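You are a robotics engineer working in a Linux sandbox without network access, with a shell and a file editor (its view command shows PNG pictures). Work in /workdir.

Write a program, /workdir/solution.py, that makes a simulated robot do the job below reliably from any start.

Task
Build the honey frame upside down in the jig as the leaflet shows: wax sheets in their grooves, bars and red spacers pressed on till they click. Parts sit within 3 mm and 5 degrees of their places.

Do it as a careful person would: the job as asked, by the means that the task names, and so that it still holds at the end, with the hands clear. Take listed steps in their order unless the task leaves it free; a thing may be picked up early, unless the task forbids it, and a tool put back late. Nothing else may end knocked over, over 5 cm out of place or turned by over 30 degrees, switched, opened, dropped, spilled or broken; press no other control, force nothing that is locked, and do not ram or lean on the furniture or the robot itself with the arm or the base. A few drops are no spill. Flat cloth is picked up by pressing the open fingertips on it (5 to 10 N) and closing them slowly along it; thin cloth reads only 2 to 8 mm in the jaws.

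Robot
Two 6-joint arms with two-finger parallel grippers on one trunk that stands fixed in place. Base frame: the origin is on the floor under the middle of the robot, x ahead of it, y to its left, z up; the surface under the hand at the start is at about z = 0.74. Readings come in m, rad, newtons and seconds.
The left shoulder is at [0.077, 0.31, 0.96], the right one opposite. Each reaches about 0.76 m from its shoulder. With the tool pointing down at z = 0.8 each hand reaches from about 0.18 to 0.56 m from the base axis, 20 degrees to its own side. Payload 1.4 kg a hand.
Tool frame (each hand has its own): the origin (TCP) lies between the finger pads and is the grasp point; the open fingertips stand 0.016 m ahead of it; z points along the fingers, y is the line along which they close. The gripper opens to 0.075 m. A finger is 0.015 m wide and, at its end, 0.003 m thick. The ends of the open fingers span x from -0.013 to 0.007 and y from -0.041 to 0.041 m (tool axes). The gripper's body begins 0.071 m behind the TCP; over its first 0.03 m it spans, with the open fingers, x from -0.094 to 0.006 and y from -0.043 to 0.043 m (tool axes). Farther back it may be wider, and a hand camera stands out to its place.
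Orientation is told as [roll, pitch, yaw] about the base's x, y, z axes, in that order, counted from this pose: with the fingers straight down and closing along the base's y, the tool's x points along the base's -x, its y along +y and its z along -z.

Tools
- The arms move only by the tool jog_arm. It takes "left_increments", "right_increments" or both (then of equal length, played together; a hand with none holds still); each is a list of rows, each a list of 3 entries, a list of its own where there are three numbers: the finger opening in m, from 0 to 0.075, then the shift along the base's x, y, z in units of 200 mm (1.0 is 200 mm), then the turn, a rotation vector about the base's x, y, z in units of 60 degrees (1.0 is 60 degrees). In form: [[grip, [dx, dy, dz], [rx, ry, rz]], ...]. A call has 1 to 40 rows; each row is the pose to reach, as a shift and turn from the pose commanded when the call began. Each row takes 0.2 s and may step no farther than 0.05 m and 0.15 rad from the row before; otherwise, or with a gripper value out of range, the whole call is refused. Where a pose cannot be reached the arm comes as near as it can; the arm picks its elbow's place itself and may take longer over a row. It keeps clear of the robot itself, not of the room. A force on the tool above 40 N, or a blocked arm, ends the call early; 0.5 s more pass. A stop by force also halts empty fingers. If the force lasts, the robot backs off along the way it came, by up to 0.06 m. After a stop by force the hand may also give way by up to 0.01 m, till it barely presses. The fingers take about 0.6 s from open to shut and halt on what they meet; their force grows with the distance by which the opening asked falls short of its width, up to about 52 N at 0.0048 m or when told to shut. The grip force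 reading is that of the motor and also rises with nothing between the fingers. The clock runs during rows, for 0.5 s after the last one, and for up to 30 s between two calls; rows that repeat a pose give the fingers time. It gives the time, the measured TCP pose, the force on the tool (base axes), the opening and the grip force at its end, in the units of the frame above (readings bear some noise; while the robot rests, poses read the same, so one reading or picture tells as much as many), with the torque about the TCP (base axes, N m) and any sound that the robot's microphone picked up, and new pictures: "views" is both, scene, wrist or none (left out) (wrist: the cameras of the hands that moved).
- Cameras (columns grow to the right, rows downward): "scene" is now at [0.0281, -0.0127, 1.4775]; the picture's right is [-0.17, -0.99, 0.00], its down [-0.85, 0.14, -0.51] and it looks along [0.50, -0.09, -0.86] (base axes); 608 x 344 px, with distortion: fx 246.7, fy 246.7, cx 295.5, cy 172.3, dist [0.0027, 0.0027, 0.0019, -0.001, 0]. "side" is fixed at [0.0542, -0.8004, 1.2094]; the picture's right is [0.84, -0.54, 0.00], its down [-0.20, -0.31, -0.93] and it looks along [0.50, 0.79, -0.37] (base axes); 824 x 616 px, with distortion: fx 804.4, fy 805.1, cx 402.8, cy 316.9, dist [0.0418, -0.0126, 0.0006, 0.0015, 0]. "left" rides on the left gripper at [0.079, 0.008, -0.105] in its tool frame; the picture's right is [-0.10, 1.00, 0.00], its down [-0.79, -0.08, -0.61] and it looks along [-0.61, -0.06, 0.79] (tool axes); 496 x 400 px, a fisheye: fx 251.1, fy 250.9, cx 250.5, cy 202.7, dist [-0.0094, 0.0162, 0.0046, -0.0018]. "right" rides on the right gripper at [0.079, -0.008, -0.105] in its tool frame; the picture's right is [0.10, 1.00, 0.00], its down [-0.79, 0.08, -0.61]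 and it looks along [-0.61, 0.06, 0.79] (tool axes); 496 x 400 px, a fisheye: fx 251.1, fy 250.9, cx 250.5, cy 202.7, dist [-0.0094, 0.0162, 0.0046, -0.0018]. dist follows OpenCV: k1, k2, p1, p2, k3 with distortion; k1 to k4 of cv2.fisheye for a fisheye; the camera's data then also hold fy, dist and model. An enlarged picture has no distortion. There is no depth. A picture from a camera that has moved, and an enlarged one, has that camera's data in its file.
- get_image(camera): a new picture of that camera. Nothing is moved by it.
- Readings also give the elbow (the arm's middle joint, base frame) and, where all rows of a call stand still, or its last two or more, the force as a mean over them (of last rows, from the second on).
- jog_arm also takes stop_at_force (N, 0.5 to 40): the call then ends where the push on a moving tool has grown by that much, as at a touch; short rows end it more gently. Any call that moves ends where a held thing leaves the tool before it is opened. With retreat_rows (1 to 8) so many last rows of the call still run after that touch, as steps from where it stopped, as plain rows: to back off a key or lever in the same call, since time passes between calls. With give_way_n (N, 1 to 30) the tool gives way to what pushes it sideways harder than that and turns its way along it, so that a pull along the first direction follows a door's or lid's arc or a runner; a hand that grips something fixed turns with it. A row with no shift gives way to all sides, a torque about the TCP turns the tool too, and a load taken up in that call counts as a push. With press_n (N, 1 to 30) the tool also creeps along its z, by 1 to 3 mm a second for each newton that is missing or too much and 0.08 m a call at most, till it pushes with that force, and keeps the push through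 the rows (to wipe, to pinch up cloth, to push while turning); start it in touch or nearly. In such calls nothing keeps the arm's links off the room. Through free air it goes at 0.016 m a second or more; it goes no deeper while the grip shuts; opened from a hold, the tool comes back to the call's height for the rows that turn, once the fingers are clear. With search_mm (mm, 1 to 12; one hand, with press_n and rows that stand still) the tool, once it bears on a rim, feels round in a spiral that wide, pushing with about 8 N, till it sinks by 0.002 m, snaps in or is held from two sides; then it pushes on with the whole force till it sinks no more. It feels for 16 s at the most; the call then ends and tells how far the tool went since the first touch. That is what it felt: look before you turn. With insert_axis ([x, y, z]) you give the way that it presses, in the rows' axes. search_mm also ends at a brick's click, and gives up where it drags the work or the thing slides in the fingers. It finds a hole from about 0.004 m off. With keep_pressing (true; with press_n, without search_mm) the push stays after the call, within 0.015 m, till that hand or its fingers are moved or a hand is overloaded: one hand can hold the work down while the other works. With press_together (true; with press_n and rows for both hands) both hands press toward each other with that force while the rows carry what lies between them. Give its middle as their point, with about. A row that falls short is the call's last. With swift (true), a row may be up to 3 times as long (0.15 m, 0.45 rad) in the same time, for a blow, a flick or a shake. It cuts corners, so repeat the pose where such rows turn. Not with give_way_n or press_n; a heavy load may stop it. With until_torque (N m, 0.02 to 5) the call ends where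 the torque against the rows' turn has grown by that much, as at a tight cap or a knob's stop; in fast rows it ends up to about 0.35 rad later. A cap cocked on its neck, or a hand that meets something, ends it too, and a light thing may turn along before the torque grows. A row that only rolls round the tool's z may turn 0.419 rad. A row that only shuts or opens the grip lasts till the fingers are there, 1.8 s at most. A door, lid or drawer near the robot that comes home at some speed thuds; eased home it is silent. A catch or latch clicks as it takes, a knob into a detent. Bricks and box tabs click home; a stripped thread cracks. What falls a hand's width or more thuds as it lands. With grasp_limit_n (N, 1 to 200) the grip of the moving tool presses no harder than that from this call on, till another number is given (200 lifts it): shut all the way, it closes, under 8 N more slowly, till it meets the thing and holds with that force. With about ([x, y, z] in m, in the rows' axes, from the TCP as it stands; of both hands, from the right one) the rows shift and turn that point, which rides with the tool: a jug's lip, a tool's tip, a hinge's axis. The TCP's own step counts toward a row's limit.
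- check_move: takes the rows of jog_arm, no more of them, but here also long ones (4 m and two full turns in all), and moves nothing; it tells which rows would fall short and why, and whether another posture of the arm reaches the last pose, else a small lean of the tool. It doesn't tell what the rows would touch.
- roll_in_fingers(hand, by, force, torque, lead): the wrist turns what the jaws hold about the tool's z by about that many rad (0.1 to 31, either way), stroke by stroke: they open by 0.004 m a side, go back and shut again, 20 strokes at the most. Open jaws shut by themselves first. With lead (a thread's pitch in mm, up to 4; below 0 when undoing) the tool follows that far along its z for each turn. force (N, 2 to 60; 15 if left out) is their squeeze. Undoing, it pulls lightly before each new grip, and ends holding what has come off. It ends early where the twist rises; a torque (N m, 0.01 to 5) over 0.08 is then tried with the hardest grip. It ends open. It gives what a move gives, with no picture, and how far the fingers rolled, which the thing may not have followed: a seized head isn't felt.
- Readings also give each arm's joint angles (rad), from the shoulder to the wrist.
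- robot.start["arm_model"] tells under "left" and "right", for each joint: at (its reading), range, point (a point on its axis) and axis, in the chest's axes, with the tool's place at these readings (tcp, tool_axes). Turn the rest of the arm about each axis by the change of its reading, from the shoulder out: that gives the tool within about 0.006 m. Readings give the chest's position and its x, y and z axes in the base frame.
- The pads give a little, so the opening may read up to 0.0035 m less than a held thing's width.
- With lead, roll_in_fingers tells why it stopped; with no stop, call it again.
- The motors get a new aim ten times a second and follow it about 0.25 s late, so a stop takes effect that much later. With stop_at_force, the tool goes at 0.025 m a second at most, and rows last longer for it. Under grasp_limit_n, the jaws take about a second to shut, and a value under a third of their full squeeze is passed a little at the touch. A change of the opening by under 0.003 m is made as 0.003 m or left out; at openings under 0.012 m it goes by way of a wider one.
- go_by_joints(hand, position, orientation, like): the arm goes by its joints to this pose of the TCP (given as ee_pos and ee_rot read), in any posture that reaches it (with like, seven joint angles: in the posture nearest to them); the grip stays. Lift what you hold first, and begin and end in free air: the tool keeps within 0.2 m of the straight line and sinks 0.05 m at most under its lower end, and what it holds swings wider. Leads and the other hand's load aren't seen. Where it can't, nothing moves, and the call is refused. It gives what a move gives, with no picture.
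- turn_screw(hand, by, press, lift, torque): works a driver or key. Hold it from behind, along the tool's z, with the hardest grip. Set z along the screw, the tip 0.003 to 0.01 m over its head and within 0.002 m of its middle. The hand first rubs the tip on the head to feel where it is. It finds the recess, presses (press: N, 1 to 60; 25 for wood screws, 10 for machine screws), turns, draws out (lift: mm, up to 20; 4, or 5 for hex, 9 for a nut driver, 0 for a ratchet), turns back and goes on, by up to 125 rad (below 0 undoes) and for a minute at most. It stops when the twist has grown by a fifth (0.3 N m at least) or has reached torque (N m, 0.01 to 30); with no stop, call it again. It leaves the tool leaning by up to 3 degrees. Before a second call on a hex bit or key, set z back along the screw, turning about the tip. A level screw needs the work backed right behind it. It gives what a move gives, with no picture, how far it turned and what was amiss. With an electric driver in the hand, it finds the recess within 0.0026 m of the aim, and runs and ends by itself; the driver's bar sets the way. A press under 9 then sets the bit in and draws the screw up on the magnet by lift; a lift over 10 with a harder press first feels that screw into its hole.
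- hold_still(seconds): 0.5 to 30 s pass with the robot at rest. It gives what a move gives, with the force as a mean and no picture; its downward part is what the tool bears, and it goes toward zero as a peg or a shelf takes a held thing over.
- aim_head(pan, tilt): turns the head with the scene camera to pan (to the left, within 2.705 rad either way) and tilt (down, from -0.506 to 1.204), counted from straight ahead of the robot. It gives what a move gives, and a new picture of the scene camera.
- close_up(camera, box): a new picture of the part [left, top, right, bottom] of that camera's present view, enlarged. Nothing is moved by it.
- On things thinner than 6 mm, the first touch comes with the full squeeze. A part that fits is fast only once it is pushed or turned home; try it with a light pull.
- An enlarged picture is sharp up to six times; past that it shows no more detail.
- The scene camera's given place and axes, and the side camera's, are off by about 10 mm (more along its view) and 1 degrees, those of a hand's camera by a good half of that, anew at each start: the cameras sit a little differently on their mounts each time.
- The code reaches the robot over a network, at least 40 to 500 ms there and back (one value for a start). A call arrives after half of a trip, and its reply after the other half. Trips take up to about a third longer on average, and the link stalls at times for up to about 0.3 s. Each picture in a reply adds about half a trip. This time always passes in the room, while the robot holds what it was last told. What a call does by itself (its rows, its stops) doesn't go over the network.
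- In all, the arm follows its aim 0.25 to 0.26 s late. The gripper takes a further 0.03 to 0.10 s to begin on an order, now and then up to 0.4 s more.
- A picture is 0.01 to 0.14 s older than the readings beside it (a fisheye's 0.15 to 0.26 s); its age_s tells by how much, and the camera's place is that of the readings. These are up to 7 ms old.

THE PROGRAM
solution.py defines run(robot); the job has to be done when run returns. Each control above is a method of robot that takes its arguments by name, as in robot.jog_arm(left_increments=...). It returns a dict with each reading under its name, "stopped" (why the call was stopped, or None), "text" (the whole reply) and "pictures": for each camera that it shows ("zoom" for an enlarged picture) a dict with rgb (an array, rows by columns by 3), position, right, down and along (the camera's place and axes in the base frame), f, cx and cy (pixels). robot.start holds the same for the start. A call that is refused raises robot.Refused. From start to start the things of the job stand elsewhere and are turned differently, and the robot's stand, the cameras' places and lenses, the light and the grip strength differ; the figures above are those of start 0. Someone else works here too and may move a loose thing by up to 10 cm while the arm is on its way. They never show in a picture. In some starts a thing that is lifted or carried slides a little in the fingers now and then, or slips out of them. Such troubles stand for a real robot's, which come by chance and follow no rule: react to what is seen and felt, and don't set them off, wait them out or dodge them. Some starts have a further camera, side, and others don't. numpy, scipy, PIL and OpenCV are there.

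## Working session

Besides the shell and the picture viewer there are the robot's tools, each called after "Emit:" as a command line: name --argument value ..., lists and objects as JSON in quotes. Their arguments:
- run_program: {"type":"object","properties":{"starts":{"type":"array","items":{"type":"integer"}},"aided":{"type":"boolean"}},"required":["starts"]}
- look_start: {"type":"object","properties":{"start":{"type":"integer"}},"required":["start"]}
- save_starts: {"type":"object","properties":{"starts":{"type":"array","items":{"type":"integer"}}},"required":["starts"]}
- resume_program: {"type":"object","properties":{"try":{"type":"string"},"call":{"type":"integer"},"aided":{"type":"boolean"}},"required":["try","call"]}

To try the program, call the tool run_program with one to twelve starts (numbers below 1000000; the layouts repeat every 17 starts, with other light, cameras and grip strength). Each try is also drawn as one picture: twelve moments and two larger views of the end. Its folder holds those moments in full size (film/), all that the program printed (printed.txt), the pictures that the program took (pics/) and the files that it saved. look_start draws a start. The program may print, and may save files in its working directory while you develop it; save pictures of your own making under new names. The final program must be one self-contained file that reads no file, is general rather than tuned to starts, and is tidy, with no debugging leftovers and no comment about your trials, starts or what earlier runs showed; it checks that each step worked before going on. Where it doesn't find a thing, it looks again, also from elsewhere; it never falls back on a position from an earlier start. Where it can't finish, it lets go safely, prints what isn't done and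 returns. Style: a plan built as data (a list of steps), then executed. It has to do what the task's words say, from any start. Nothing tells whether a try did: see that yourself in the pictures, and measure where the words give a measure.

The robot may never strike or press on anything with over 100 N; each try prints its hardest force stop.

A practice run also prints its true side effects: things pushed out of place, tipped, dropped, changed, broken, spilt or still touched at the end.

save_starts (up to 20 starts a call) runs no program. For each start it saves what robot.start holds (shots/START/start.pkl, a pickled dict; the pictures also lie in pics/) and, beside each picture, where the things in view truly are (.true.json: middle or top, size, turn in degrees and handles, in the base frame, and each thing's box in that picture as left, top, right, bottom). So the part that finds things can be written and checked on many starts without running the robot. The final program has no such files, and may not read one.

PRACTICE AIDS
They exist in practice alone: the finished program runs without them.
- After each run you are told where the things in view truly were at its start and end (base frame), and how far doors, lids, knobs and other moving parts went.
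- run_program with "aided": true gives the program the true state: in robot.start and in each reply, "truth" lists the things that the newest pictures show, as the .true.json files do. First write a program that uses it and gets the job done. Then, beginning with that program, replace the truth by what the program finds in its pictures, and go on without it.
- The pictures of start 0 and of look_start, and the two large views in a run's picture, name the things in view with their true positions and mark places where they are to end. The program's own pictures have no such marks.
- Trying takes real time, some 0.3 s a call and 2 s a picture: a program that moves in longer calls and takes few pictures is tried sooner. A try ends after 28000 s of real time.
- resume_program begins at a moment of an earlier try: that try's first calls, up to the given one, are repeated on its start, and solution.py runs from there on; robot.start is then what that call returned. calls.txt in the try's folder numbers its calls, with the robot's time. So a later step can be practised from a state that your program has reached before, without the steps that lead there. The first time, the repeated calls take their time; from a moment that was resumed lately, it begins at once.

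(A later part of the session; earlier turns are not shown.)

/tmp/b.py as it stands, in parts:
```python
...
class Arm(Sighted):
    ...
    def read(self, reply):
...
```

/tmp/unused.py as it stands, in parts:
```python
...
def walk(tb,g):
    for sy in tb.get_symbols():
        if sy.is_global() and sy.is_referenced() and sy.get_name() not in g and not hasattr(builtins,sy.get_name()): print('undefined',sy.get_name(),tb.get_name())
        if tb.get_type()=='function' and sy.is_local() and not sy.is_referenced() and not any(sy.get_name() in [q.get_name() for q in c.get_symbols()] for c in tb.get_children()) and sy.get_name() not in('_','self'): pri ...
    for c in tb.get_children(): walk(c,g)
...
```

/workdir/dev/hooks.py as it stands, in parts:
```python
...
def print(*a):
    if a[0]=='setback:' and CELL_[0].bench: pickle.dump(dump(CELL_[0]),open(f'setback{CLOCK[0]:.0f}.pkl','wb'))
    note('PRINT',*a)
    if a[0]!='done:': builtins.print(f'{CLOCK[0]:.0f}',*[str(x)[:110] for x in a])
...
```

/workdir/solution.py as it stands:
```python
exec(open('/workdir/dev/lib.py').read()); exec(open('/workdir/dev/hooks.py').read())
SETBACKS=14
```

```bash
cd /workdir; grep -n -i -E "trial|debug|TODO|earlier|practice|truth|aided|open\(|pickle|start [0-9]|\brun[s ]" /tmp/b.py; echo ---; grep -n "print(" /tmp/b.py; echo ---; python3 - <<'E'
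import ast,re,collections
src=open('/tmp/b.py').read(); t=ast.parse(src)
names=collections.Counter(re.findall(r'[A-Za-z_]\w*',src))
for n in ast.walk(t):
    if isinstance(n,(ast.FunctionDef,ast.ClassDef)) and names[n.name]<2: print('unused',n.name)
    if isinstance(n,ast.Name) and isinstance(n.ctx,ast.Store) and names[n.id]<2: print('unused var',n.id)
    if isinstance(n,ast.arg) and names[n.arg]<2: print('unused arg',n.arg)
    if isinstance(n,ast.FunctionDef) and n.end_lineno-n.lineno>30: print('long',n.name,n.end_lineno-n.lineno)
E
cat tools/build.py; cat src/c_vision.py | head -150
```

```text
518:        trials = centres[DICE.integers(len(centres), size=2500)] + DICE.normal(size=(2500, len(used))) @ spread
519:        trials = np.vstack([centres, trials])
520:        at = np.clip(np.rint(trials.astype(np.float32) @ J.T).astype(np.int32) + reach + 1, 0, len(t) - 1)
521:        score = table.ravel()[at + rows] @ weight - 0.004 * weight.sum() * ((trials + used) ** 2).sum(1)
522:        centres = trials[np.argsort(-score)[:25]]
1442:            for trial in [Part(part.kind, T) for T in poses if near]:
1443:                freedom = Freedom([trial], trial.middle(), self.doubt_about(trial, 5))
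1444:                groups = fit([near], [trial], bodies + [trial], [freedom])
1445:                if agreement(groups, trial) > least and not any(trial.near(T, 12) for T in barred):
1446:                    odds = evidence(groups) + 4 * (trial.T[2, 2] > 0.9) + 2 * trial.level()
1447:                    options.append((odds, agreement(groups, trial), trial.T))
---
2207:        print("done:", step.title)
2267:                print("undone:", step.title)
2290:                    print("the frame has fallen out of the jig")
2302:                print("setback:", trouble)
2306:                print("NOT DONE:", step.title)
2308:            print(f"NOT DONE: {self.clicks_due() - self.clicks()} of the pressed parts did not click home")
---
unused run
unused __gt__
import glob,sys,ast
s=''.join(open(f).read() for f in sorted(glob.glob('/workdir/src/[a-y]_*.py')))
ast.parse(s); out=sys.argv[1] if len(sys.argv)>1 else '/workdir/solution.py'
open(out,'w').write(s); L=s.split('\n'); print(len(L),'lines, longest',max(map(len,L)),'over 120:',sum(len(l)>120 for l in L))


# ---------------------------------------------------------------- seeing

class View:
    """One picture with the pose of its camera."""

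    def __init__(self, picture, T=None):
        self.rgb = np.asarray(picture["rgb"])[..., :3]
        self.smooth = cv2.GaussianBlur(self.rgb.astype(np.float32), (0, 0), 0.8)
        self.size = vec(self.rgb.shape[1], self.rgb.shape[0])
        self.f = vec(picture["f"], picture.get("fy", picture["f"]))
        self.centre = vec(picture["cx"], picture["cy"]) - 0.5
        self.fisheye = picture.get("model") == "fisheye"
        self.dist = np.r_[np.asarray(picture.get("dist", ()), float), np.zeros(5)][:5]
        axes = np.array([picture[k] for k in ("right", "down", "along")], float).T
        self.told = pose(picture["position"], Rotation.from_matrix(axes).as_matrix())
        self.T = self.told.copy() if T is None else T.copy()

    def project(self, points):
        """Pixels of points in space, and whether each lies in the picture."""
        p = (np.atleast_2d(points) - self.T[:3, 3]) @ self.T[:3, :3]
        k = self.dist
        if self.fisheye:
            r = np.maximum(np.hypot(p[:, 0], p[:, 1]), 1e-9)
            angle = np.arctan2(r, p[:, 2])
            a = np.minimum(angle, 1.3) ** 2
            q = p[:, :2] * (angle * (1 + a * (k[0] + a * (k[1] + a * (k[2] + a * k[3])))) / r)[:, None]
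            ok = angle < 1.0
        else:
            q = p[:, :2] / np.maximum(p[:, 2:], 1e-3)
            ok = (p[:, 2] > 1e-3) & (np.abs(q).max(1) < 2.5)
            x, y = np.clip(q, -3, 3).T
            a = x * x + y * y
            q = q * (1 + a * (k[0] + a * (k[1] + a * k[4])))[:, None] + np.c_[
                2 * k[2] * x * y + k[3] * (a + 2 * x * x), k[2] * (a + 2 * y * y) + 2 * k[3] * x * y]
        uv = q * self.f + self.centre
        return uv, ok & (uv > 3).all(1) & (uv < self.size - 4).all(1)

    def shows(self, point):
        return np.abs(self.project(point)[0] / self.size - 0.5).max() < 0.44

    def rays(self, uv):
        """Directions in space of pixels."""
        q = ((np.atleast_2d(uv) - self.centre) / self.f).reshape(-1, 1, 2)
        if self.fisheye:
            q = cv2.fisheye.undistortPoints(q, np.eye(3), self.dist[:4])
        elif self.dist.any():
            q = cv2.undistortPoints(q, np.eye(3), self.dist)
        return unit(np.c_[q.reshape(-1, 2), np.ones(len(q))]) @ self.T[:3, :3].T

    def colours(self, uv):
        flat = uv.reshape(len(uv), -1, 2).astype(np.float32)
        found = cv2.remap(self.smooth, flat, None, cv2.INTER_LINEAR, borderMode=cv2.BORDER_REPLICATE)
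        return found.reshape(*uv.shape[:-1], 3)


def tint(rgb):
    """Log brightness and two log colour ratios; their steps do not depend on the light."""
    r, g, b = np.moveaxis(np.log(np.asarray(rgb, np.float32) + 4), -1, 0)
    return np.stack([(r + g + b) / 3, 1.8 * (r - g), 1.2 * (g - b)], -1)


MATERIALS, TINTS = list(LOOKS), np.array(list(LOOKS.values()))
UNKNOWN, MASK = MATERIALS.index("unknown"), MATERIALS.index("mask")


def cast(origin, rays, bodies):
    """Distance, material and surface normal at the first hit of each ray."""
    far = np.where(rays[:, 2] < -1e-3, (TABLE_Z - origin[2]) / np.minimum(rays[:, 2], -1e-3), 9.0)
    ground = origin + rays * far[:, None]
    bare = (far < 9) & (ground[:, 0] > 0.2) & (ground[:, 0] < 0.70) & (np.abs(ground[:, 1]) < 0.65)
    material = np.where(bare, MATERIALS.index("table"), UNKNOWN)
    normal = np.tile(Z, (len(rays), 1))
    for body in bodies:
        R = body.T[:3, :3]
        o, local = (origin - body.T[:3, 3]) @ R, rays @ R
        for piece in body.pieces:
            towards = piece.middle - o
            near = np.flatnonzero(towards @ towards - np.maximum(local @ towards, 0) ** 2 < piece.radius ** 2)
            if not len(near):
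                continue
            slope = local[near] @ piece.planes[:, :3].T
            t = -(piece.planes[:, :3] @ o + piece.planes[:, 3]) / np.where(slope == 0, 1e-12, slope)
            entries = np.where(slope < 0, t, -9)
            enter, leave = entries.max(1), np.where(slope >= 0, t, 9).min(1)
            hit = (enter < leave) & (enter > 0) & (enter < far[near])
            k = near[hit]
            far[k], material[k] = enter[hit], MATERIALS.index(piece.material)
            normal[k] = piece.planes[entries[hit].argmax(1), :3] @ R.T
    return far, material, normal


class Edges:
    """Points on the visible edges of a body in a view, with the picture's steps across each."""

    def __init__(self, view, body, bodies, spacing=5.0):
        self.view, self.body = view, body
        eye = view.T[:3, 3]
        a, b = apply(body.T, body.ends[:, 0]), apply(body.T, body.ends[:, 1])
        span = np.linalg.norm(np.cross(b - a, unit(a + b - 2 * eye)), axis=1)
        pixels = span * view.f[0] / np.maximum(np.linalg.norm((a + b) / 2 - eye, axis=1), 0.1)
        counts = np.where(pixels < 5, 0, np.clip(np.sqrt(pixels * 30) / spacing, 1, 40)).astype(int)
        self.edge = np.repeat(np.arange(len(a)), counts)
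        part = (np.arange(len(self.edge)) - np.repeat(np.cumsum(counts) - counts, counts) + 1) / (counts[self.edge] + 1)
        self.local = body.ends[self.edge, 0] + part[:, None] * np.diff(body.ends, axis=1)[self.edge, 0]
        points = apply(body.T, self.local)
        self.uv, inside = view.project(points)
        along = unit(view.project(points + unit(b - a)[self.edge] * 1e-4)[0] - self.uv)
        self.across = np.c_[-along[:, 1], along[:, 0]]
        self.keep(inside & (points[:, 2] > TABLE_Z + 1.5 * MM) & (np.linalg.norm(points - eye, axis=1) > 0.045))
        self.expected = np.zeros((len(self.uv), 3))
        if len(self.uv):
            self.foresee(bodies)

    def keep(self, which):
        for name in ("edge", "local", "uv", "across", "expected"):
            if hasattr(self, name):
                setattr(self, name, getattr(self, name)[which])

    def foresee(self, bodies):
        """Keeps the points where two different surfaces meet and works out the step between them."""
        eye, n = self.view.T[:3, 3], len(self.uv)
        uv = np.concatenate([self.uv + k * self.across for k in (-2.2, -0.2, 0.2, 2.2)])
        far, material, normal = cast(eye, self.view.rays(uv), bodies)
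        far, material, normal = far.reshape(4, n), material.reshape(4, n), normal.reshape(4, n, 3)
        distance = np.linalg.norm(apply(self.body.T, self.local) - eye, axis=1)
        seen = np.abs(far[1:3].min(0) - distance) < 1.0 * MM + distance / self.view.f[0]
        shade = TINTS[material]
        shade[..., 0] += 0.45 * (np.maximum(normal[..., 2], -0.3) - 1)
        same = material[1:] == material[:-1]
        flat = same & ((normal[1:] * normal[:-1]).sum(-1) > 0.97)
        alone = np.where(same[1], flat[0] & flat[2], same[0] & same[2])
        self.expected = shade[2] - shade[1]
        for palm in (body for body in bodies if body.name == "palm" and isinstance(self.body, Part)):
            inside = apply(inverse(palm.T) @ self.body.T, self.local)
            self.expected[((inside > SHADE[0]) & (inside < SHADE[1])).all(1)] = np.nan
        self.keep(seen & ~flat[1] & alone & (material != MASK).all(0))

    def measure(self, reach):
        """Finds the steps within reach pixels of each point and rates how well they suit it."""
        t = np.arange(-reach - 3, reach + 4, dtype=float)
        line = self.uv[:, None] + t[None, :, None] * self.across[:, None]
        along = np.c_[self.across[:, 1], -self.across[:, 0]][:, None]
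        colour = sum(self.view.colours(line + k * along) for k in (-1.5, 0, 1.5)) / 3
        steep = np.linalg.norm(colour[:, 2:] - colour[:, :-2], axis=2)
        before, here, after = steep[:, 1:-3], steep[:, 2:-2], steep[:, 3:-1]
        tints = tint(colour)
        step = tints[:, 5:-1] - tints[:, 1:-5]
        strength = np.linalg.norm(step, axis=2)
```

```bash
cd /workdir; grep -n -i "trial" src/*.py; ls src; diff -r src /tmp/src_063 -x __pycache__ && echo same
```

```text
src/c_vision.py:231:        trials = centres[DICE.integers(len(centres), size=2500)] + DICE.normal(size=(2500, len(used))) @ spread
src/c_vision.py:232:        trials = np.vstack([centres, trials])
src/c_vision.py:233:        at = np.clip(np.rint(trials.astype(np.float32) @ J.T).astype(np.int32) + reach + 1, 0, len(t) - 1)
src/c_vision.py:234:        score = table.ravel()[at + rows] @ weight - 0.004 * weight.sum() * ((trials + used) ** 2).sum(1)
src/c_vision.py:235:        centres = trials[np.argsort(-score)[:25]]
src/h_cell.py:347:            for trial in [Part(part.kind, T) for T in poses if near]:
src/h_cell.py:348:                freedom = Freedom([trial], trial.middle(), self.doubt_about(trial, 5))
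src/h_cell.py:349:                groups = fit([near], [trial], bodies + [trial], [freedom])
src/h_cell.py:350:                if agreement(groups, trial) > least and not any(trial.near(T, 12) for T in barred):
src/h_cell.py:351:                    odds = evidence(groups) + 4 * (trial.T[2, 2] > 0.9) + 2 * trial.level()
src/h_cell.py:352:                    options.append((odds, agreement(groups, trial), trial.T))
a_head.py
b_shapes.py
c_vision.py
d_kin.py
e_room.py
f_arm.py
g_find.py
h_cell.py
i_hold.py
j_work.py
k_plan.py
same
```

```bash
cd /workdir; sed -n 222,240p src/c_vision.py; echo ----; sed -n 325,365p src/h_cell.py; grep -n -w "samples\|guess\|candidate" src/c_vision.py src/h_cell.py
```

```text
    weight = np.concatenate([g.share for g in groups]).astype(np.float32)
    t = np.arange(-reach - 1, reach + 2)
    rows = np.arange(len(J)) * len(t)
    centres, spread = np.zeros((1, len(used))), np.eye(len(used))
    for width in (reach / 6, reach / 9, reach / 14, reach / 22, reach / 35, 1.0):
        width = max(width, 1.0)
        table = np.vstack([(g.quality[..., None] * np.exp(-0.5 * ((t - g.offset[..., None]) / width) ** 2)).max(1)
                           for g in groups]).astype(np.float32)
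        table[:, [0, -1]] = 0
        trials = centres[DICE.integers(len(centres), size=2500)] + DICE.normal(size=(2500, len(used))) @ spread
        trials = np.vstack([centres, trials])
        at = np.clip(np.rint(trials.astype(np.float32) @ J.T).astype(np.int32) + reach + 1, 0, len(t) - 1)
        score = table.ravel()[at + rows] @ weight - 0.004 * weight.sum() * ((trials + used) ** 2).sum(1)
        centres = trials[np.argsort(-score)[:25]]
        stiffness = np.eye(len(used)) * 4 + J.T @ J / (len(J) * (0.45 * width) ** 2)
        spread = np.linalg.cholesky(np.linalg.inv(stiffness)).T
    move_all(freedoms, centres[0])


----
        attitudes = [(roll, turn(Y * roll * DEG) @ R) for roll in rolls for R in part.kind.attitudes()]
        (width, length, height), eye = np.abs(attitudes[0][1]) @ part.size, view.T[:3, 3]
        overhead = Overhead(view, TABLE_Z + height / 2, [body for body in self.bodies() if body is not self.bench])
        room = Room([self.bench] + [other for other in self.parts if not other.lost])
        yaws = np.arange(-90, 90, 2 if part.long else 6) * DEG
        for x, y, yaw in overhead.patches(part.pieces[0].material, width + 0.2 * height, length, yaws, 4):
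            spot, poses = vec(x, y, TABLE_Z + height / 2), []
            for roll, R in attitudes:
                size, R = np.abs(R) @ part.size, turn(Z * yaw) @ R
                middle = spot + (eye - spot) * (size[2] - height) / 2 / (eye - spot)[2]
                resting = propped(room, part, pose(middle - R @ part.centre, R), turn(Z * yaw) @ Y * size[1] / 2, eye)
                poses += [T for T in resting if not roll or room.clearance(part.balls(T), floor=-np.inf) < 0.01]
            if x < 0.8 and poses:
                yield poses

    def find(self, part, camera, view, likely=(), least=0.5):
        """Looks for a part at the likely poses and at whatever is new in the view; tells whether it is found."""
        lost, part.lost, options = part.lost, True, []
        bodies = self.bodies()
        barred = part.mirages + [other.T for other in self.parts if other.kind is part.kind and not other.lost]
        for poses in itertools.chain([[T] for T in likely], self.sightings(part, view)):
            near = camera.close_up(apply(poses[0], part.centre), 0.6 * part.radius + 0.03)
            for trial in [Part(part.kind, T) for T in poses if near]:
                freedom = Freedom([trial], trial.middle(), self.doubt_about(trial, 5))
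                groups = fit([near], [trial], bodies + [trial], [freedom])
                if agreement(groups, trial) > least and not any(trial.near(T, 12) for T in barred):
                    odds = evidence(groups) + 4 * (trial.T[2, 2] > 0.9) + 2 * trial.level()
                    options.append((odds, agreement(groups, trial), trial.T))
            if any(rating > 0.65 for _, rating, _ in options):
                break
        if options:
            part.T = part.nearest_twin(max(options, key=lambda option: option[0])[2])
        part.lost = lost and not options
        return bool(options)

    def outlooks(self, spot):
        """Views of the table with their cameras: the head's, then the hands' from all round, from near the spot on."""
        yield self.head, self.table_view()
        targets = [apply(self.bench.T, (x, y, 0)) for x in (-0.1, 0.14) for y in both_ways(0.12, 0.35)]
        for target in sorted(targets, key=lambda target: np.linalg.norm(target - spot)):
            arm = self.arms[int(target[1] < 0)]
src/h_cell.py:186:        best = self.guess(shots, doubts, before, {})
src/h_cell.py:189:                best = max(best, self.guess(shots, doubts, before, {**best.strays, thing: mm}))
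src/h_cell.py:194:                best = max(best, self.guess(shots, doubts, {**before, arm.held: arm.T @ grip}, strays))
src/h_cell.py:205:    def guess(self, shots, doubts, before, strays):
```

```bash
cd /workdir/src; python3 - <<'EOF'
import re
s=open('c_vision.py').read()
s=s.replace("trials","shifts")
open('c_vision.py','w').write(s)
s=open('h_cell.py').read()
s=re.sub(r"\btrial\b","copy",s)
open('h_cell.py','w').write(s)
EOF
grep -n -w "shifts" c_vision.py; grep -n -w "copy" h_cell.py a_head.py; sed -n 205,222p c_vision.py
```

```text
231:        shifts = centres[DICE.integers(len(centres), size=2500)] + DICE.normal(size=(2500, len(used))) @ spread
232:        shifts = np.vstack([centres, shifts])
233:        at = np.clip(np.rint(shifts.astype(np.float32) @ J.T).astype(np.int32) + reach + 1, 0, len(t) - 1)
234:        score = table.ravel()[at + rows] @ weight - 0.004 * weight.sum() * ((shifts + used) ** 2).sum(1)
235:        centres = shifts[np.argsort(-score)[:25]]
300:    shifts = [Freedom([body], body.T[:3, 3], axis) for axis in np.hsplit(turned(body.T, doubt(1, 0))[:, :3], 3)]
301:    facing = unit(np.vstack([g.slopes(shifts) for g in groups])) ** 2
h_cell.py:347:            for copy in [Part(part.kind, T) for T in poses if near]:
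h_cell.py:348:                freedom = Freedom([copy], copy.middle(), self.doubt_about(copy, 5))
h_cell.py:349:                groups = fit([near], [copy], bodies + [copy], [freedom])
h_cell.py:350:                if agreement(groups, copy) > least and not any(copy.near(T, 12) for T in barred):
h_cell.py:351:                    odds = evidence(groups) + 4 * (copy.T[2, 2] > 0.9) + 2 * copy.level()
h_cell.py:352:                    options.append((odds, agreement(groups, copy), copy.T))
    return np.r_[np.broadcast_to(mm, 3) * MM, np.broadcast_to(degrees, 3) * DEG]


def turned(T, sizes):
    """A doubt that is given along the axes of T."""
    return np.kron(np.eye(2), T[:3, :3]) * sizes


def move_all(freedoms, step):
    for f, part in zip(freedoms, np.split(step, np.cumsum([len(f.used) for f in freedoms]))):
        f.move(part)


def search(groups, freedoms, reach):
    """Tries many poses at once and moves to the one at which most edges match."""
    J = np.vstack([g.slopes(freedoms) for g in groups]).astype(np.float32)
    used = np.concatenate([f.used for f in freedoms])
    weight = np.concatenate([g.share for g in groups]).astype(np.float32)
```

```bash
cd /workdir/src; sed -i 's/\bcopy\b/proposal/g' h_cell.py; diff /tmp/src_063/h_cell.py h_cell.py; awk 'length>120{print FILENAME": "FNR}' *.py
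```

```text
347,352c347,352
<             for trial in [Part(part.kind, T) for T in poses if near]:
<                 freedom = Freedom([trial], trial.middle(), self.doubt_about(trial, 5))
<                 groups = fit([near], [trial], bodies + [trial], [freedom])
<                 if agreement(groups, trial) > least and not any(trial.near(T, 12) for T in barred):
<                     odds = evidence(groups) + 4 * (trial.T[2, 2] > 0.9) + 2 * trial.level()
<                     options.append((odds, agreement(groups, trial), trial.T))
---
>             for proposal in [Part(part.kind, T) for T in poses if near]:
>                 freedom = Freedom([proposal], proposal.middle(), self.doubt_about(proposal, 5))
>                 groups = fit([near], [proposal], bodies + [proposal], [freedom])
>                 if agreement(groups, proposal) > least and not any(proposal.near(T, 12) for T in barred):
>                     odds = evidence(groups) + 4 * (proposal.T[2, 2] > 0.9) + 2 * proposal.level()
>                     options.append((odds, agreement(groups, proposal), proposal.T))
```

```bash
cd /workdir; python3 tools/build.py; wc solution.py; python3 -m pyflakes solution.py 2>/dev/null | head; python3 -c "import ast;ast.parse(open('solution.py').read())"; grep -n "open(\|import " solution.py; cp solution.py /tmp/final_064.py; cp -r src /tmp/src_064
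```

```text
2313 lines, longest 120 over 120: 0
  2312  15209 117321 solution.py
2:import contextlib
3:import itertools
4:from dataclasses import dataclass
6:import cv2
7:import numpy as np
8:from scipy.sparse.csgraph import dijkstra
9:from scipy.spatial import ConvexHull
10:from scipy.spatial.distance import cdist
11:from scipy.spatial.transform import Rotation
```

Emit:
run_program --starts '[305,306,307,308,309,310,311,312,313,314,315,316]'

```text
start 305: the program ran to its end; ended at 1153 s after 524 calls; force stops 0; side effects: none; picture: runs/064_start305/film.png
truly, at the start (base frame, m): grooved top bar middle [0.561, -0.062, 0.748], turned -89.0 degrees; wax foundation sheet middle [0.451, -0.385, 0.804], turned -90.0 degrees; wax foundation sheet middle [0.509, -0.385, 0.804], turned -90.0 degrees; side bar middle [0.54, 0.355, 0.816], turned -90.0 degrees; side bar middle [0.54, 0.305, 0.816], turned -90.0 degrees; side bar middle [0.54, 0.255, 0.816], turned -90.0 degrees; thin bottom bar middle [0.63, -0.016, 0.745], turned -90.0 degrees; frame spacer middle [0.608, 0.282, 0.747], turned -35.0 degrees; frame spacer middle [0.341, 0.076, 0.747], turned 111.0 degrees
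truly, at the end (base frame, m): grooved top bar middle [0.465, -0.03, 0.768], turned -90.0 degrees; wax foundation sheet middle [0.465, 0.057, 0.83], turned 90.0 degrees; wax foundation sheet middle [0.465, -0.118, 0.83], turned 90.0 degrees; side bar middle [0.465, 0.143, 0.83], turned -90.0 degrees; side bar middle [0.465, -0.03, 0.83], turned -90.0 degrees; side bar middle [0.466, -0.204, 0.83], turned -90.0 degrees; thin bottom bar middle [0.465, -0.03, 0.895], turned -90.0 degrees; frame spacer middle [0.466, -0.221, 0.768], turned -90.0 degrees; frame spacer middle [0.465, 0.16, 0.768], turned -89.0 degrees
done: lay the top bar in the jig, groove up
done: press on the right side bar
done: press on the middle side bar
done: press on the left side bar
done: slide the left wax sheet into its grooves
done: slide the right wax sheet into its grooves
done: press on the bottom bar
done: press on the left spacer
done: press on the right spacer

start 306: the program ran to its end; ended at 1255 s after 595 calls; force stops 0; side effects: none; picture: runs/064_start306/film.png
truly, at the start (base frame, m): grooved top bar middle [0.647, -0.207, 0.748], turned 87.0 degrees; wax foundation sheet middle [0.451, -0.385, 0.804], turned -90.0 degrees; wax foundation sheet middle [0.509, -0.385, 0.804], turned -90.0 degrees; side bar middle [0.54, 0.355, 0.816], turned -90.0 degrees; side bar middle [0.54, 0.305, 0.816], turned -90.0 degrees; side bar middle [0.54, 0.255, 0.816], turned -90.0 degrees; thin bottom bar middle [0.605, -0.03, 0.755], turned -90.0 degrees; frame spacer middle [0.467, 0.312, 0.747], turned -122.0 degrees; frame spacer middle [0.537, 0.109, 0.747], turned -24.0 degrees
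truly, at the end (base frame, m): grooved top bar middle [0.465, -0.03, 0.768], turned 90.0 degrees; wax foundation sheet middle [0.464, 0.056, 0.83], turned 90.0 degrees; wax foundation sheet middle [0.465, -0.117, 0.83], turned 90.0 degrees; side bar middle [0.464, 0.143, 0.83], turned -90.0 degrees; side bar middle [0.465, -0.03, 0.83], turned -90.0 degrees; side bar middle [0.466, -0.204, 0.83], turned -90.0 degrees; thin bottom bar middle [0.465, -0.03, 0.895], turned -90.0 degrees; frame spacer middle [0.464, 0.16, 0.768], turned 91.0 degrees; frame spacer middle [0.466, -0.221, 0.768], turned -90.0 degrees
done: lay the top bar in the jig, groove up
done: press on the right side bar
done: press on the middle side bar
done: press on the left side bar
done: slide the left wax sheet into its grooves
done: slide the right wax sheet into its grooves
done: press on the bottom bar
done: press on the left spacer
done: press on the right spacer

start 307: the program ran to its end; ended at 1313 s after 601 calls; force stops 0; side effects: none; picture: runs/064_start307/film.png
truly, at the start (base frame, m): grooved top bar middle [0.556, -0.136, 0.748], turned -86.0 degrees; wax foundation sheet middle [0.451, -0.435, 0.804], turned -90.0 degrees; wax foundation sheet middle [0.509, -0.435, 0.804], turned -90.0 degrees; side bar middle [0.54, 0.305, 0.816], turned -90.0 degrees; side bar middle [0.54, 0.255, 0.816], turned -90.0 degrees; side bar middle [0.54, 0.205, 0.816], turned -90.0 degrees; thin bottom bar middle [0.653, -0.107, 0.745], turned -103.0 degrees; frame spacer middle [0.62, 0.275, 0.747], turned 95.0 degrees; frame spacer middle [0.296, 0.083, 0.747], turned -70.0 degrees
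truly, at the end (base frame, m): grooved top bar middle [0.465, -0.08, 0.768], turned -90.0 degrees; wax foundation sheet middle [0.465, 0.007, 0.83], turned 90.0 degrees; wax foundation sheet middle [0.465, -0.166, 0.83], turned 90.0 degrees; side bar middle [0.465, 0.094, 0.83], turned -90.0 degrees; side bar middle [0.465, -0.08, 0.83], turned -91.0 degrees; side bar middle [0.465, -0.253, 0.83], turned -90.0 degrees; thin bottom bar middle [0.465, -0.08, 0.895], turned -90.0 degrees; frame spacer middle [0.465, -0.27, 0.768], turned -91.0 degrees; frame spacer middle [0.465, 0.111, 0.768], turned 91.0 degrees
done: lay the top bar in the jig, groove up
setback: the hand does not get to the side bar
done: press on the right side bar
done: press on the middle side bar
done: press on the left side bar
done: slide the left wax sheet into its grooves
done: slide the right wax sheet into its grooves
done: press on the bottom bar
done: press on the left spacer
setback: the left arm was stopped: stopped in row 7 (left hand): the held thing left the tool; the commanded pose is now the measured one
done: press on the right spacer

start 308: the program ran to its end; ended at 1190 s after 552 calls; force stops 0; side effects: none; picture: runs/064_start308/film.png
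truly, at the start (base frame, m): grooved top bar middle [0.555, 0.039, 0.748], turned -86.0 degrees; wax foundation sheet middle [0.451, -0.335, 0.804], turned -90.0 degrees; wax foundation sheet middle [0.509, -0.335, 0.804], turned -90.0 degrees; side bar middle [0.54, 0.405, 0.816], turned -90.0 degrees; side bar middle [0.54, 0.355, 0.816], turned -90.0 degrees; side bar middle [0.54, 0.305, 0.816], turned -90.0 degrees; thin bottom bar middle [0.605, 0.02, 0.755], turned -90.0 degrees; frame spacer middle [0.388, 0.475, 0.747], turned 145.0 degrees; frame spacer middle [0.301, 0.296, 0.747], turned -119.0 degrees
truly, at the end (base frame, m): grooved top bar middle [0.465, 0.02, 0.768], turned -90.0 degrees; wax foundation sheet middle [0.466, 0.107, 0.83], turned 90.0 degrees; wax foundation sheet middle [0.465, -0.067, 0.83], turned 90.0 degrees; side bar middle [0.465, 0.194, 0.83], turned -90.0 degrees; side bar middle [0.465, 0.02, 0.83], turned -90.0 degrees; side bar middle [0.465, -0.153, 0.83], turned -90.0 degrees; thin bottom bar middle [0.465, 0.02, 0.895], turned -90.0 degrees; frame spacer middle [0.466, -0.17, 0.768], turned 90.0 degrees; frame spacer middle [0.465, 0.211, 0.768], turned -89.0 degrees
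done: lay the top bar in the jig, groove up
done: press on the right side bar
done: press on the middle side bar
done: press on the left side bar
done: slide the left wax sheet into its grooves
done: slide the right wax sheet into its grooves
done: press on the bottom bar
done: press on the left spacer
done: press on the right spacer

start 309: the program ran to its end; ended at 1151 s after 559 calls; force stops 0; side effects: none; picture: runs/064_start309/film.png
truly, at the start (base frame, m): grooved top bar middle [0.557, -0.016, 0.748], turned -89.0 degrees; wax foundation sheet middle [0.451, -0.385, 0.804], turned -90.0 degrees; wax foundation sheet middle [0.509, -0.385, 0.804], turned -90.0 degrees; side bar middle [0.54, 0.355, 0.816], turned -90.0 degrees; side bar middle [0.54, 0.305, 0.816], turned -90.0 degrees; side bar middle [0.54, 0.255, 0.816], turned -90.0 degrees; thin bottom bar middle [0.606, -0.028, 0.755], turned -90.0 degrees; frame spacer middle [0.708, 0.239, 0.747], turned 55.0 degrees; frame spacer middle [0.524, 0.411, 0.747], turned -75.0 degrees
truly, at the end (base frame, m): grooved top bar middle [0.465, -0.03, 0.768], turned -90.0 degrees; wax foundation sheet middle [0.465, 0.057, 0.83], turned 90.0 degrees; wax foundation sheet middle [0.464, -0.116, 0.83], turned 90.0 degrees; side bar middle [0.465, 0.144, 0.83], turned -89.0 degrees; side bar middle [0.465, -0.03, 0.83], turned -90.0 degrees; side bar middle [0.465, -0.203, 0.83], turned -90.0 degrees; thin bottom bar middle [0.465, -0.03, 0.895], turned -90.0 degrees; frame spacer middle [0.465, -0.22, 0.768], turned 89.0 degrees; frame spacer middle [0.465, 0.161, 0.768], turned -89.0 degrees
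done: lay the top bar in the jig, groove up
done: press on the right side bar
done: press on the middle side bar
done: press on the left side bar
done: slide the left wax sheet into its grooves
done: slide the right wax sheet into its grooves
done: press on the bottom bar
done: press on the left spacer
done: press on the right spacer

start 310: the program ran to its end; ended at 1084 s after 531 calls; force stops 0; side effects: none; picture: runs/064_start310/film.png
truly, at the start (base frame, m): grooved top bar middle [0.528, -0.006, 0.748], turned -90.0 degrees; wax foundation sheet middle [0.451, -0.385, 0.804], turned -90.0 degrees; wax foundation sheet middle [0.509, -0.385, 0.804], turned -90.0 degrees; side bar middle [0.54, 0.355, 0.816], turned -90.0 degrees; side bar middle [0.54, 0.305, 0.816], turned -90.0 degrees; side bar middle [0.54, 0.255, 0.816], turned -90.0 degrees; thin bottom bar middle [0.607, -0.049, 0.755], turned -92.0 degrees; frame spacer middle [0.262, 0.22, 0.747], turned -15.0 degrees; frame spacer middle [0.333, 0.132, 0.747], turned -41.0 degrees
truly, at the end (base frame, m): grooved top bar middle [0.465, -0.03, 0.768], turned -90.0 degrees; wax foundation sheet middle [0.465, 0.057, 0.83], turned 90.0 degrees; wax foundation sheet middle [0.464, -0.116, 0.83], turned 90.0 degrees; side bar middle [0.465, 0.144, 0.83], turned -89.0 degrees; side bar middle [0.465, -0.03, 0.83], turned -90.0 degrees; side bar middle [0.465, -0.203, 0.83], turned -89.0 degrees; thin bottom bar middle [0.465, -0.03, 0.895], turned -90.0 degrees; frame spacer middle [0.465, 0.161, 0.768], turned 90.0 degrees; frame spacer middle [0.465, -0.22, 0.768], turned 90.0 degrees
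done: lay the top bar in the jig, groove up
done: press on the right side bar
done: press on the middle side bar
done: press on the left side bar
done: slide the left wax sheet into its grooves
done: slide the right wax sheet into its grooves
done: press on the bottom bar
done: press on the left spacer
done: press on the right spacer

start 311: the program ran to its end; ended at 1095 s after 523 calls; force stops 0; side effects: none; picture: runs/064_start311/film.png
truly, at the start (base frame, m): grooved top bar middle [0.548, 0.095, 0.748], turned -88.0 degrees; wax foundation sheet middle [0.451, -0.285, 0.804], turned -90.0 degrees; wax foundation sheet middle [0.509, -0.285, 0.804], turned -90.0 degrees; side bar middle [0.54, 0.455, 0.816], turned -90.0 degrees; side bar middle [0.54, 0.405, 0.816], turned -90.0 degrees; side bar middle [0.54, 0.355, 0.816], turned -90.0 degrees; thin bottom bar middle [0.609, 0.058, 0.755], turned -91.0 degrees; frame spacer middle [0.449, 0.403, 0.747], turned -82.0 degrees; frame spacer middle [0.397, 0.252, 0.747], turned -130.0 degrees
truly, at the end (base frame, m): grooved top bar middle [0.465, 0.07, 0.768], turned -90.0 degrees; wax foundation sheet middle [0.465, 0.157, 0.83], turned -90.0 degrees; wax foundation sheet middle [0.464, -0.017, 0.83], turned -90.0 degrees; side bar middle [0.465, 0.244, 0.83], turned -90.0 degrees; side bar middle [0.465, 0.07, 0.83], turned -91.0 degrees; side bar middle [0.464, -0.103, 0.83], turned -90.0 degrees; thin bottom bar middle [0.465, 0.07, 0.895], turned -90.0 degrees; frame spacer middle [0.464, -0.12, 0.768], turned 88.0 degrees; frame spacer middle [0.465, 0.261, 0.768], turned 90.0 degrees
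done: lay the top bar in the jig, groove up
done: press on the right side bar
done: press on the middle side bar
done: press on the left side bar
done: slide the left wax sheet into its grooves
done: slide the right wax sheet into its grooves
done: press on the bottom bar
done: press on the left spacer
done: press on the right spacer

start 312: the program ran to its end; ended at 1342 s after 570 calls; force stops 0; side effects: none; picture: runs/064_start312/film.png
truly, at the start (base frame, m): grooved top bar middle [0.682, 0.025, 0.748], turned 91.0 degrees; wax foundation sheet middle [0.451, -0.385, 0.804], turned -90.0 degrees; wax foundation sheet middle [0.509, -0.385, 0.804], turned -90.0 degrees; side bar middle [0.54, 0.355, 0.816], turned -90.0 degrees; side bar middle [0.54, 0.305, 0.816], turned -90.0 degrees; side bar middle [0.54, 0.255, 0.816], turned -90.0 degrees; thin bottom bar middle [0.632, -0.05, 0.745], turned -89.0 degrees; frame spacer middle [0.577, 0.169, 0.747], turned 157.0 degrees; frame spacer middle [0.395, 0.005, 0.747], turned -5.0 degrees
truly, at the end (base frame, m): grooved top bar middle [0.465, -0.03, 0.768], turned 90.0 degrees; wax foundation sheet middle [0.465, 0.056, 0.83], turned 90.0 degrees; wax foundation sheet middle [0.465, -0.116, 0.83], turned 90.0 degrees; side bar middle [0.465, 0.144, 0.83], turned -90.0 degrees; side bar middle [0.465, -0.03, 0.83], turned -90.0 degrees; side bar middle [0.465, -0.203, 0.83], turned -89.0 degrees; thin bottom bar middle [0.465, -0.03, 0.895], turned -90.0 degrees; frame spacer middle [0.466, -0.22, 0.768], turned -91.0 degrees; frame spacer middle [0.464, 0.161, 0.768], turned -91.0 degrees
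done: lay the top bar in the jig, groove up
done: press on the right side bar
done: press on the middle side bar
done: press on the left side bar
done: slide the left wax sheet into its grooves
done: slide the right wax sheet into its grooves
done: press on the bottom bar
done: press on the left spacer
done: press on the right spacer

start 313: the program ran to its end; ended at 1233 s after 599 calls; force stops 0; side effects: none; picture: runs/064_start313/film.png
truly, at the start (base frame, m): grooved top bar middle [0.672, 0.002, 0.748], turned 92.0 degrees; wax foundation sheet middle [0.451, -0.335, 0.804], turned -90.0 degrees; wax foundation sheet middle [0.509, -0.335, 0.804], turned -90.0 degrees; side bar middle [0.54, 0.405, 0.816], turned -90.0 degrees; side bar middle [0.54, 0.355, 0.816], turned -90.0 degrees; side bar middle [0.54, 0.305, 0.816], turned -90.0 degrees; thin bottom bar middle [0.551, -0.081, 0.745], turned -88.0 degrees; frame spacer middle [0.471, 0.344, 0.747], turned -128.0 degrees; frame spacer middle [0.503, 0.484, 0.747], turned -76.0 degrees
truly, at the end (base frame, m): grooved top bar middle [0.465, 0.02, 0.768], turned 90.0 degrees; wax foundation sheet middle [0.464, 0.107, 0.83], turned 90.0 degrees; wax foundation sheet middle [0.465, -0.067, 0.83], turned 90.0 degrees; side bar middle [0.464, 0.194, 0.83], turned -90.0 degrees; side bar middle [0.465, 0.02, 0.83], turned -91.0 degrees; side bar middle [0.465, -0.153, 0.83], turned -90.0 degrees; thin bottom bar middle [0.465, 0.02, 0.895], turned -90.0 degrees; frame spacer middle [0.464, 0.211, 0.768], turned 91.0 degrees; frame spacer middle [0.466, -0.17, 0.768], turned -91.0 degrees
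done: lay the top bar in the jig, groove up
done: press on the right side bar
done: press on the middle side bar
done: press on the left side bar
done: slide the left wax sheet into its grooves
done: slide the right wax sheet into its grooves
done: press on the bottom bar
done: press on the left spacer
done: press on the right spacer

start 314: the program ran to its end; ended at 1206 s after 586 calls; force stops 0; side effects: none; picture: runs/064_start314/film.png
truly, at the start (base frame, m): grooved top bar middle [0.376, -0.073, 0.748], turned -92.0 degrees; wax foundation sheet middle [0.451, -0.335, 0.804], turned -90.0 degrees; wax foundation sheet middle [0.509, -0.335, 0.804], turned -90.0 degrees; side bar middle [0.54, 0.405, 0.816], turned -90.0 degrees; side bar middle [0.54, 0.355, 0.816], turned -90.0 degrees; side bar middle [0.54, 0.305, 0.816], turned -90.0 degrees; thin bottom bar middle [0.566, 0.007, 0.745], turned -97.0 degrees; frame spacer middle [0.693, 0.333, 0.747], turned -156.0 degrees; frame spacer middle [0.405, 0.312, 0.747], turned 56.0 degrees
truly, at the end (base frame, m): grooved top bar middle [0.465, 0.02, 0.768], turned -90.0 degrees; wax foundation sheet middle [0.465, 0.107, 0.83], turned 90.0 degrees; wax foundation sheet middle [0.465, -0.067, 0.83], turned 90.0 degrees; side bar middle [0.465, 0.193, 0.83], turned -90.0 degrees; side bar middle [0.465, 0.02, 0.83], turned -90.0 degrees; side bar middle [0.464, -0.154, 0.83], turned -90.0 degrees; thin bottom bar middle [0.465, 0.02, 0.895], turned -90.0 degrees; frame spacer middle [0.464, -0.171, 0.768], turned 88.0 degrees; frame spacer middle [0.465, 0.21, 0.768], turned -90.0 degrees
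done: lay the top bar in the jig, groove up
done: press on the right side bar
done: press on the middle side bar
done: press on the left side bar
done: slide the left wax sheet into its grooves
done: slide the right wax sheet into its grooves
done: press on the bottom bar
done: press on the left spacer
done: press on the right spacer

start 315: the program ran to its end; ended at 1113 s after 546 calls; force stops 0; side effects: none; picture: runs/064_start315/film.png
truly, at the start (base frame, m): grooved top bar middle [0.325, 0.024, 0.748], turned 97.0 degrees; wax foundation sheet middle [0.451, -0.385, 0.804], turned -90.0 degrees; wax foundation sheet middle [0.509, -0.385, 0.804], turned -90.0 degrees; side bar middle [0.54, 0.355, 0.816], turned -90.0 degrees; side bar middle [0.54, 0.305, 0.816], turned -90.0 degrees; side bar middle [0.54, 0.255, 0.816], turned -90.0 degrees; thin bottom bar middle [0.585, -0.047, 0.752], turned -72.0 degrees; frame spacer middle [0.709, 0.253, 0.747], turned -9.0 degrees; frame spacer middle [0.59, 0.174, 0.747], turned -118.0 degrees
truly, at the end (base frame, m): grooved top bar middle [0.465, -0.03, 0.768], turned 90.0 degrees; wax foundation sheet middle [0.465, 0.056, 0.83], turned 90.0 degrees; wax foundation sheet middle [0.465, -0.117, 0.83], turned 90.0 degrees; side bar middle [0.464, 0.144, 0.83], turned -89.0 degrees; side bar middle [0.465, -0.03, 0.83], turned -90.0 degrees; side bar middle [0.466, -0.203, 0.83], turned -90.0 degrees; thin bottom bar middle [0.465, -0.03, 0.895], turned -90.0 degrees; frame spacer middle [0.466, -0.22, 0.768], turned 90.0 degrees; frame spacer middle [0.464, 0.161, 0.768], turned 91.0 degrees
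done: lay the top bar in the jig, groove up
done: press on the right side bar
done: press on the middle side bar
done: press on the left side bar
done: slide the left wax sheet into its grooves
done: slide the right wax sheet into its grooves
done: press on the bottom bar
done: press on the left spacer
done: press on the right spacer

start 316: the program ran to its end; ended at 6058 s after 3188 calls; force stops 1, the hardest at 40 N; side effects: none; picture: runs/064_start316/film.png
truly, at the start (base frame, m): grooved top bar middle [0.343, -0.098, 0.748], turned 94.0 degrees; wax foundation sheet middle [0.451, -0.435, 0.804], turned -90.0 degrees; wax foundation sheet middle [0.509, -0.435, 0.804], turned -90.0 degrees; side bar middle [0.54, 0.305, 0.816], turned -90.0 degrees; side bar middle [0.54, 0.255, 0.816], turned -90.0 degrees; side bar middle [0.54, 0.205, 0.816], turned -90.0 degrees; thin bottom bar middle [0.555, -0.092, 0.745], turned -86.0 degrees; frame spacer middle [0.581, 0.114, 0.747], turned 82.0 degrees; frame spacer middle [0.637, 0.159, 0.747], turned -156.0 degrees
truly, at the end (base frame, m): grooved top bar middle [0.465, -0.08, 0.768], turned 90.0 degrees; wax foundation sheet middle [0.466, 0.008, 0.83], turned 90.0 degrees; wax foundation sheet middle [0.465, -0.166, 0.83], turned 90.0 degrees; side bar middle [0.465, 0.094, 0.83], turned -90.0 degrees; side bar middle [0.465, -0.08, 0.83], turned -90.0 degrees; side bar middle [0.465, -0.253, 0.83], turned -90.0 degrees; thin bottom bar middle [0.465, -0.08, 0.895], turned -90.0 degrees; frame spacer middle [0.465, 0.111, 0.768], turned 90.0 degrees; frame spacer middle [0.465, -0.27, 0.768], turned 89.0 degrees
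done: lay the top bar in the jig, groove up
done: press on the right side bar
done: press on the middle side bar
done: press on the left side bar
done: slide the left wax sheet into its grooves
done: slide the right wax sheet into its grooves
setback: the bottom bar has not clicked
setback: the bottom bar has not clicked
done: press on the bottom bar
setback: the bottom bar is not seen where it should be
undone: press on the right side bar
undone: press on the bottom bar
done: press on the right side bar
setback: the bottom bar has been moved
done: press on the bottom bar
done: press on the left spacer
done: press on the right spacer
setback: the bottom bar is not between the fingers
setback: the bottom bar is not between the fingers
setback: the bottom bar is not between the fingers
setback: the bottom bar is not between the fingers
setback: the bottom bar is not seen where it should be
undone: press on the bottom bar
done: press on the bottom bar
setback: the bottom bar is not between the fingers
setback: the bottom bar is not between the fingers
setback: the bottom bar is not between the fingers
setback: the bottom bar is not between the fingers
NOT DONE: 1 of the pressed parts did not click home
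```

```bash
cd /workdir; ls -la --time-style=full-iso runs/ | tail -15; ls runs/064_start316; head -5 runs/064_start316/calls.txt; grep -c . runs/064_start316/calls.txt; for s in 305 306 307 308 309 310 311 312 313 314 315 316; do echo $s $(grep -o -i "snap\|pop" runs/064_start$s/calls.txt | sort | uniq -c); done; uptime
```

```text
drwxr-xr-x   4 agent agent  4096 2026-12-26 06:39:56.145673525 +0000 063_start299
drwxr-xr-x   4 agent agent  4096 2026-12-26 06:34:57.581660932 +0000 063_start302
drwxr-xr-x   4 agent agent  4096 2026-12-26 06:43:06.393681549 +0000 063_start304
drwxr-xr-x   4 agent agent  4096 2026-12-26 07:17:30.533768611 +0000 064_start305
drwxr-xr-x   4 agent agent  4096 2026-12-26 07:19:07.637772707 +0000 064_start306
drwxr-xr-x   4 agent agent  4096 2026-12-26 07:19:36.289773915 +0000 064_start307
drwxr-xr-x   4 agent agent  4096 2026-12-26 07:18:30.981771161 +0000 064_start308
drwxr-xr-x   4 agent agent  4096 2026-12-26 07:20:07.921775250 +0000 064_start309
drwxr-xr-x   4 agent agent  4096 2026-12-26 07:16:04.981765003 +0000 064_start310
drwxr-xr-x   4 agent agent  4096 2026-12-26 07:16:58.709767269 +0000 064_start311
drwxr-xr-x   4 agent agent  4096 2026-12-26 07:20:25.469775990 +0000 064_start312
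drwxr-xr-x   4 agent agent  4096 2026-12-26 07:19:35.125773866 +0000 064_start313
drwxr-xr-x   4 agent agent  4096 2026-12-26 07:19:37.681773974 +0000 064_start314
drwxr-xr-x   4 agent agent  4096 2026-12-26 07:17:25.109768382 +0000 064_start315
drwxr-xr-x   4 agent agent  4096 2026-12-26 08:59:48.834027514 +0000 064_start316
calls.txt
film
film.png
pics
printed.txt
solution.py
1 0.8 s go_by_joints
2 1.6 s go_by_joints
3 5.8 s jog_arm
4 6.6 s go_by_joints
5 8.9 s jog_arm
3188
305
306
307
308
309
310
311
312
313
314
315
316
 09:01:00 up 22:06,  0 users,  load average: 0.16, 0.07, 0.06
```

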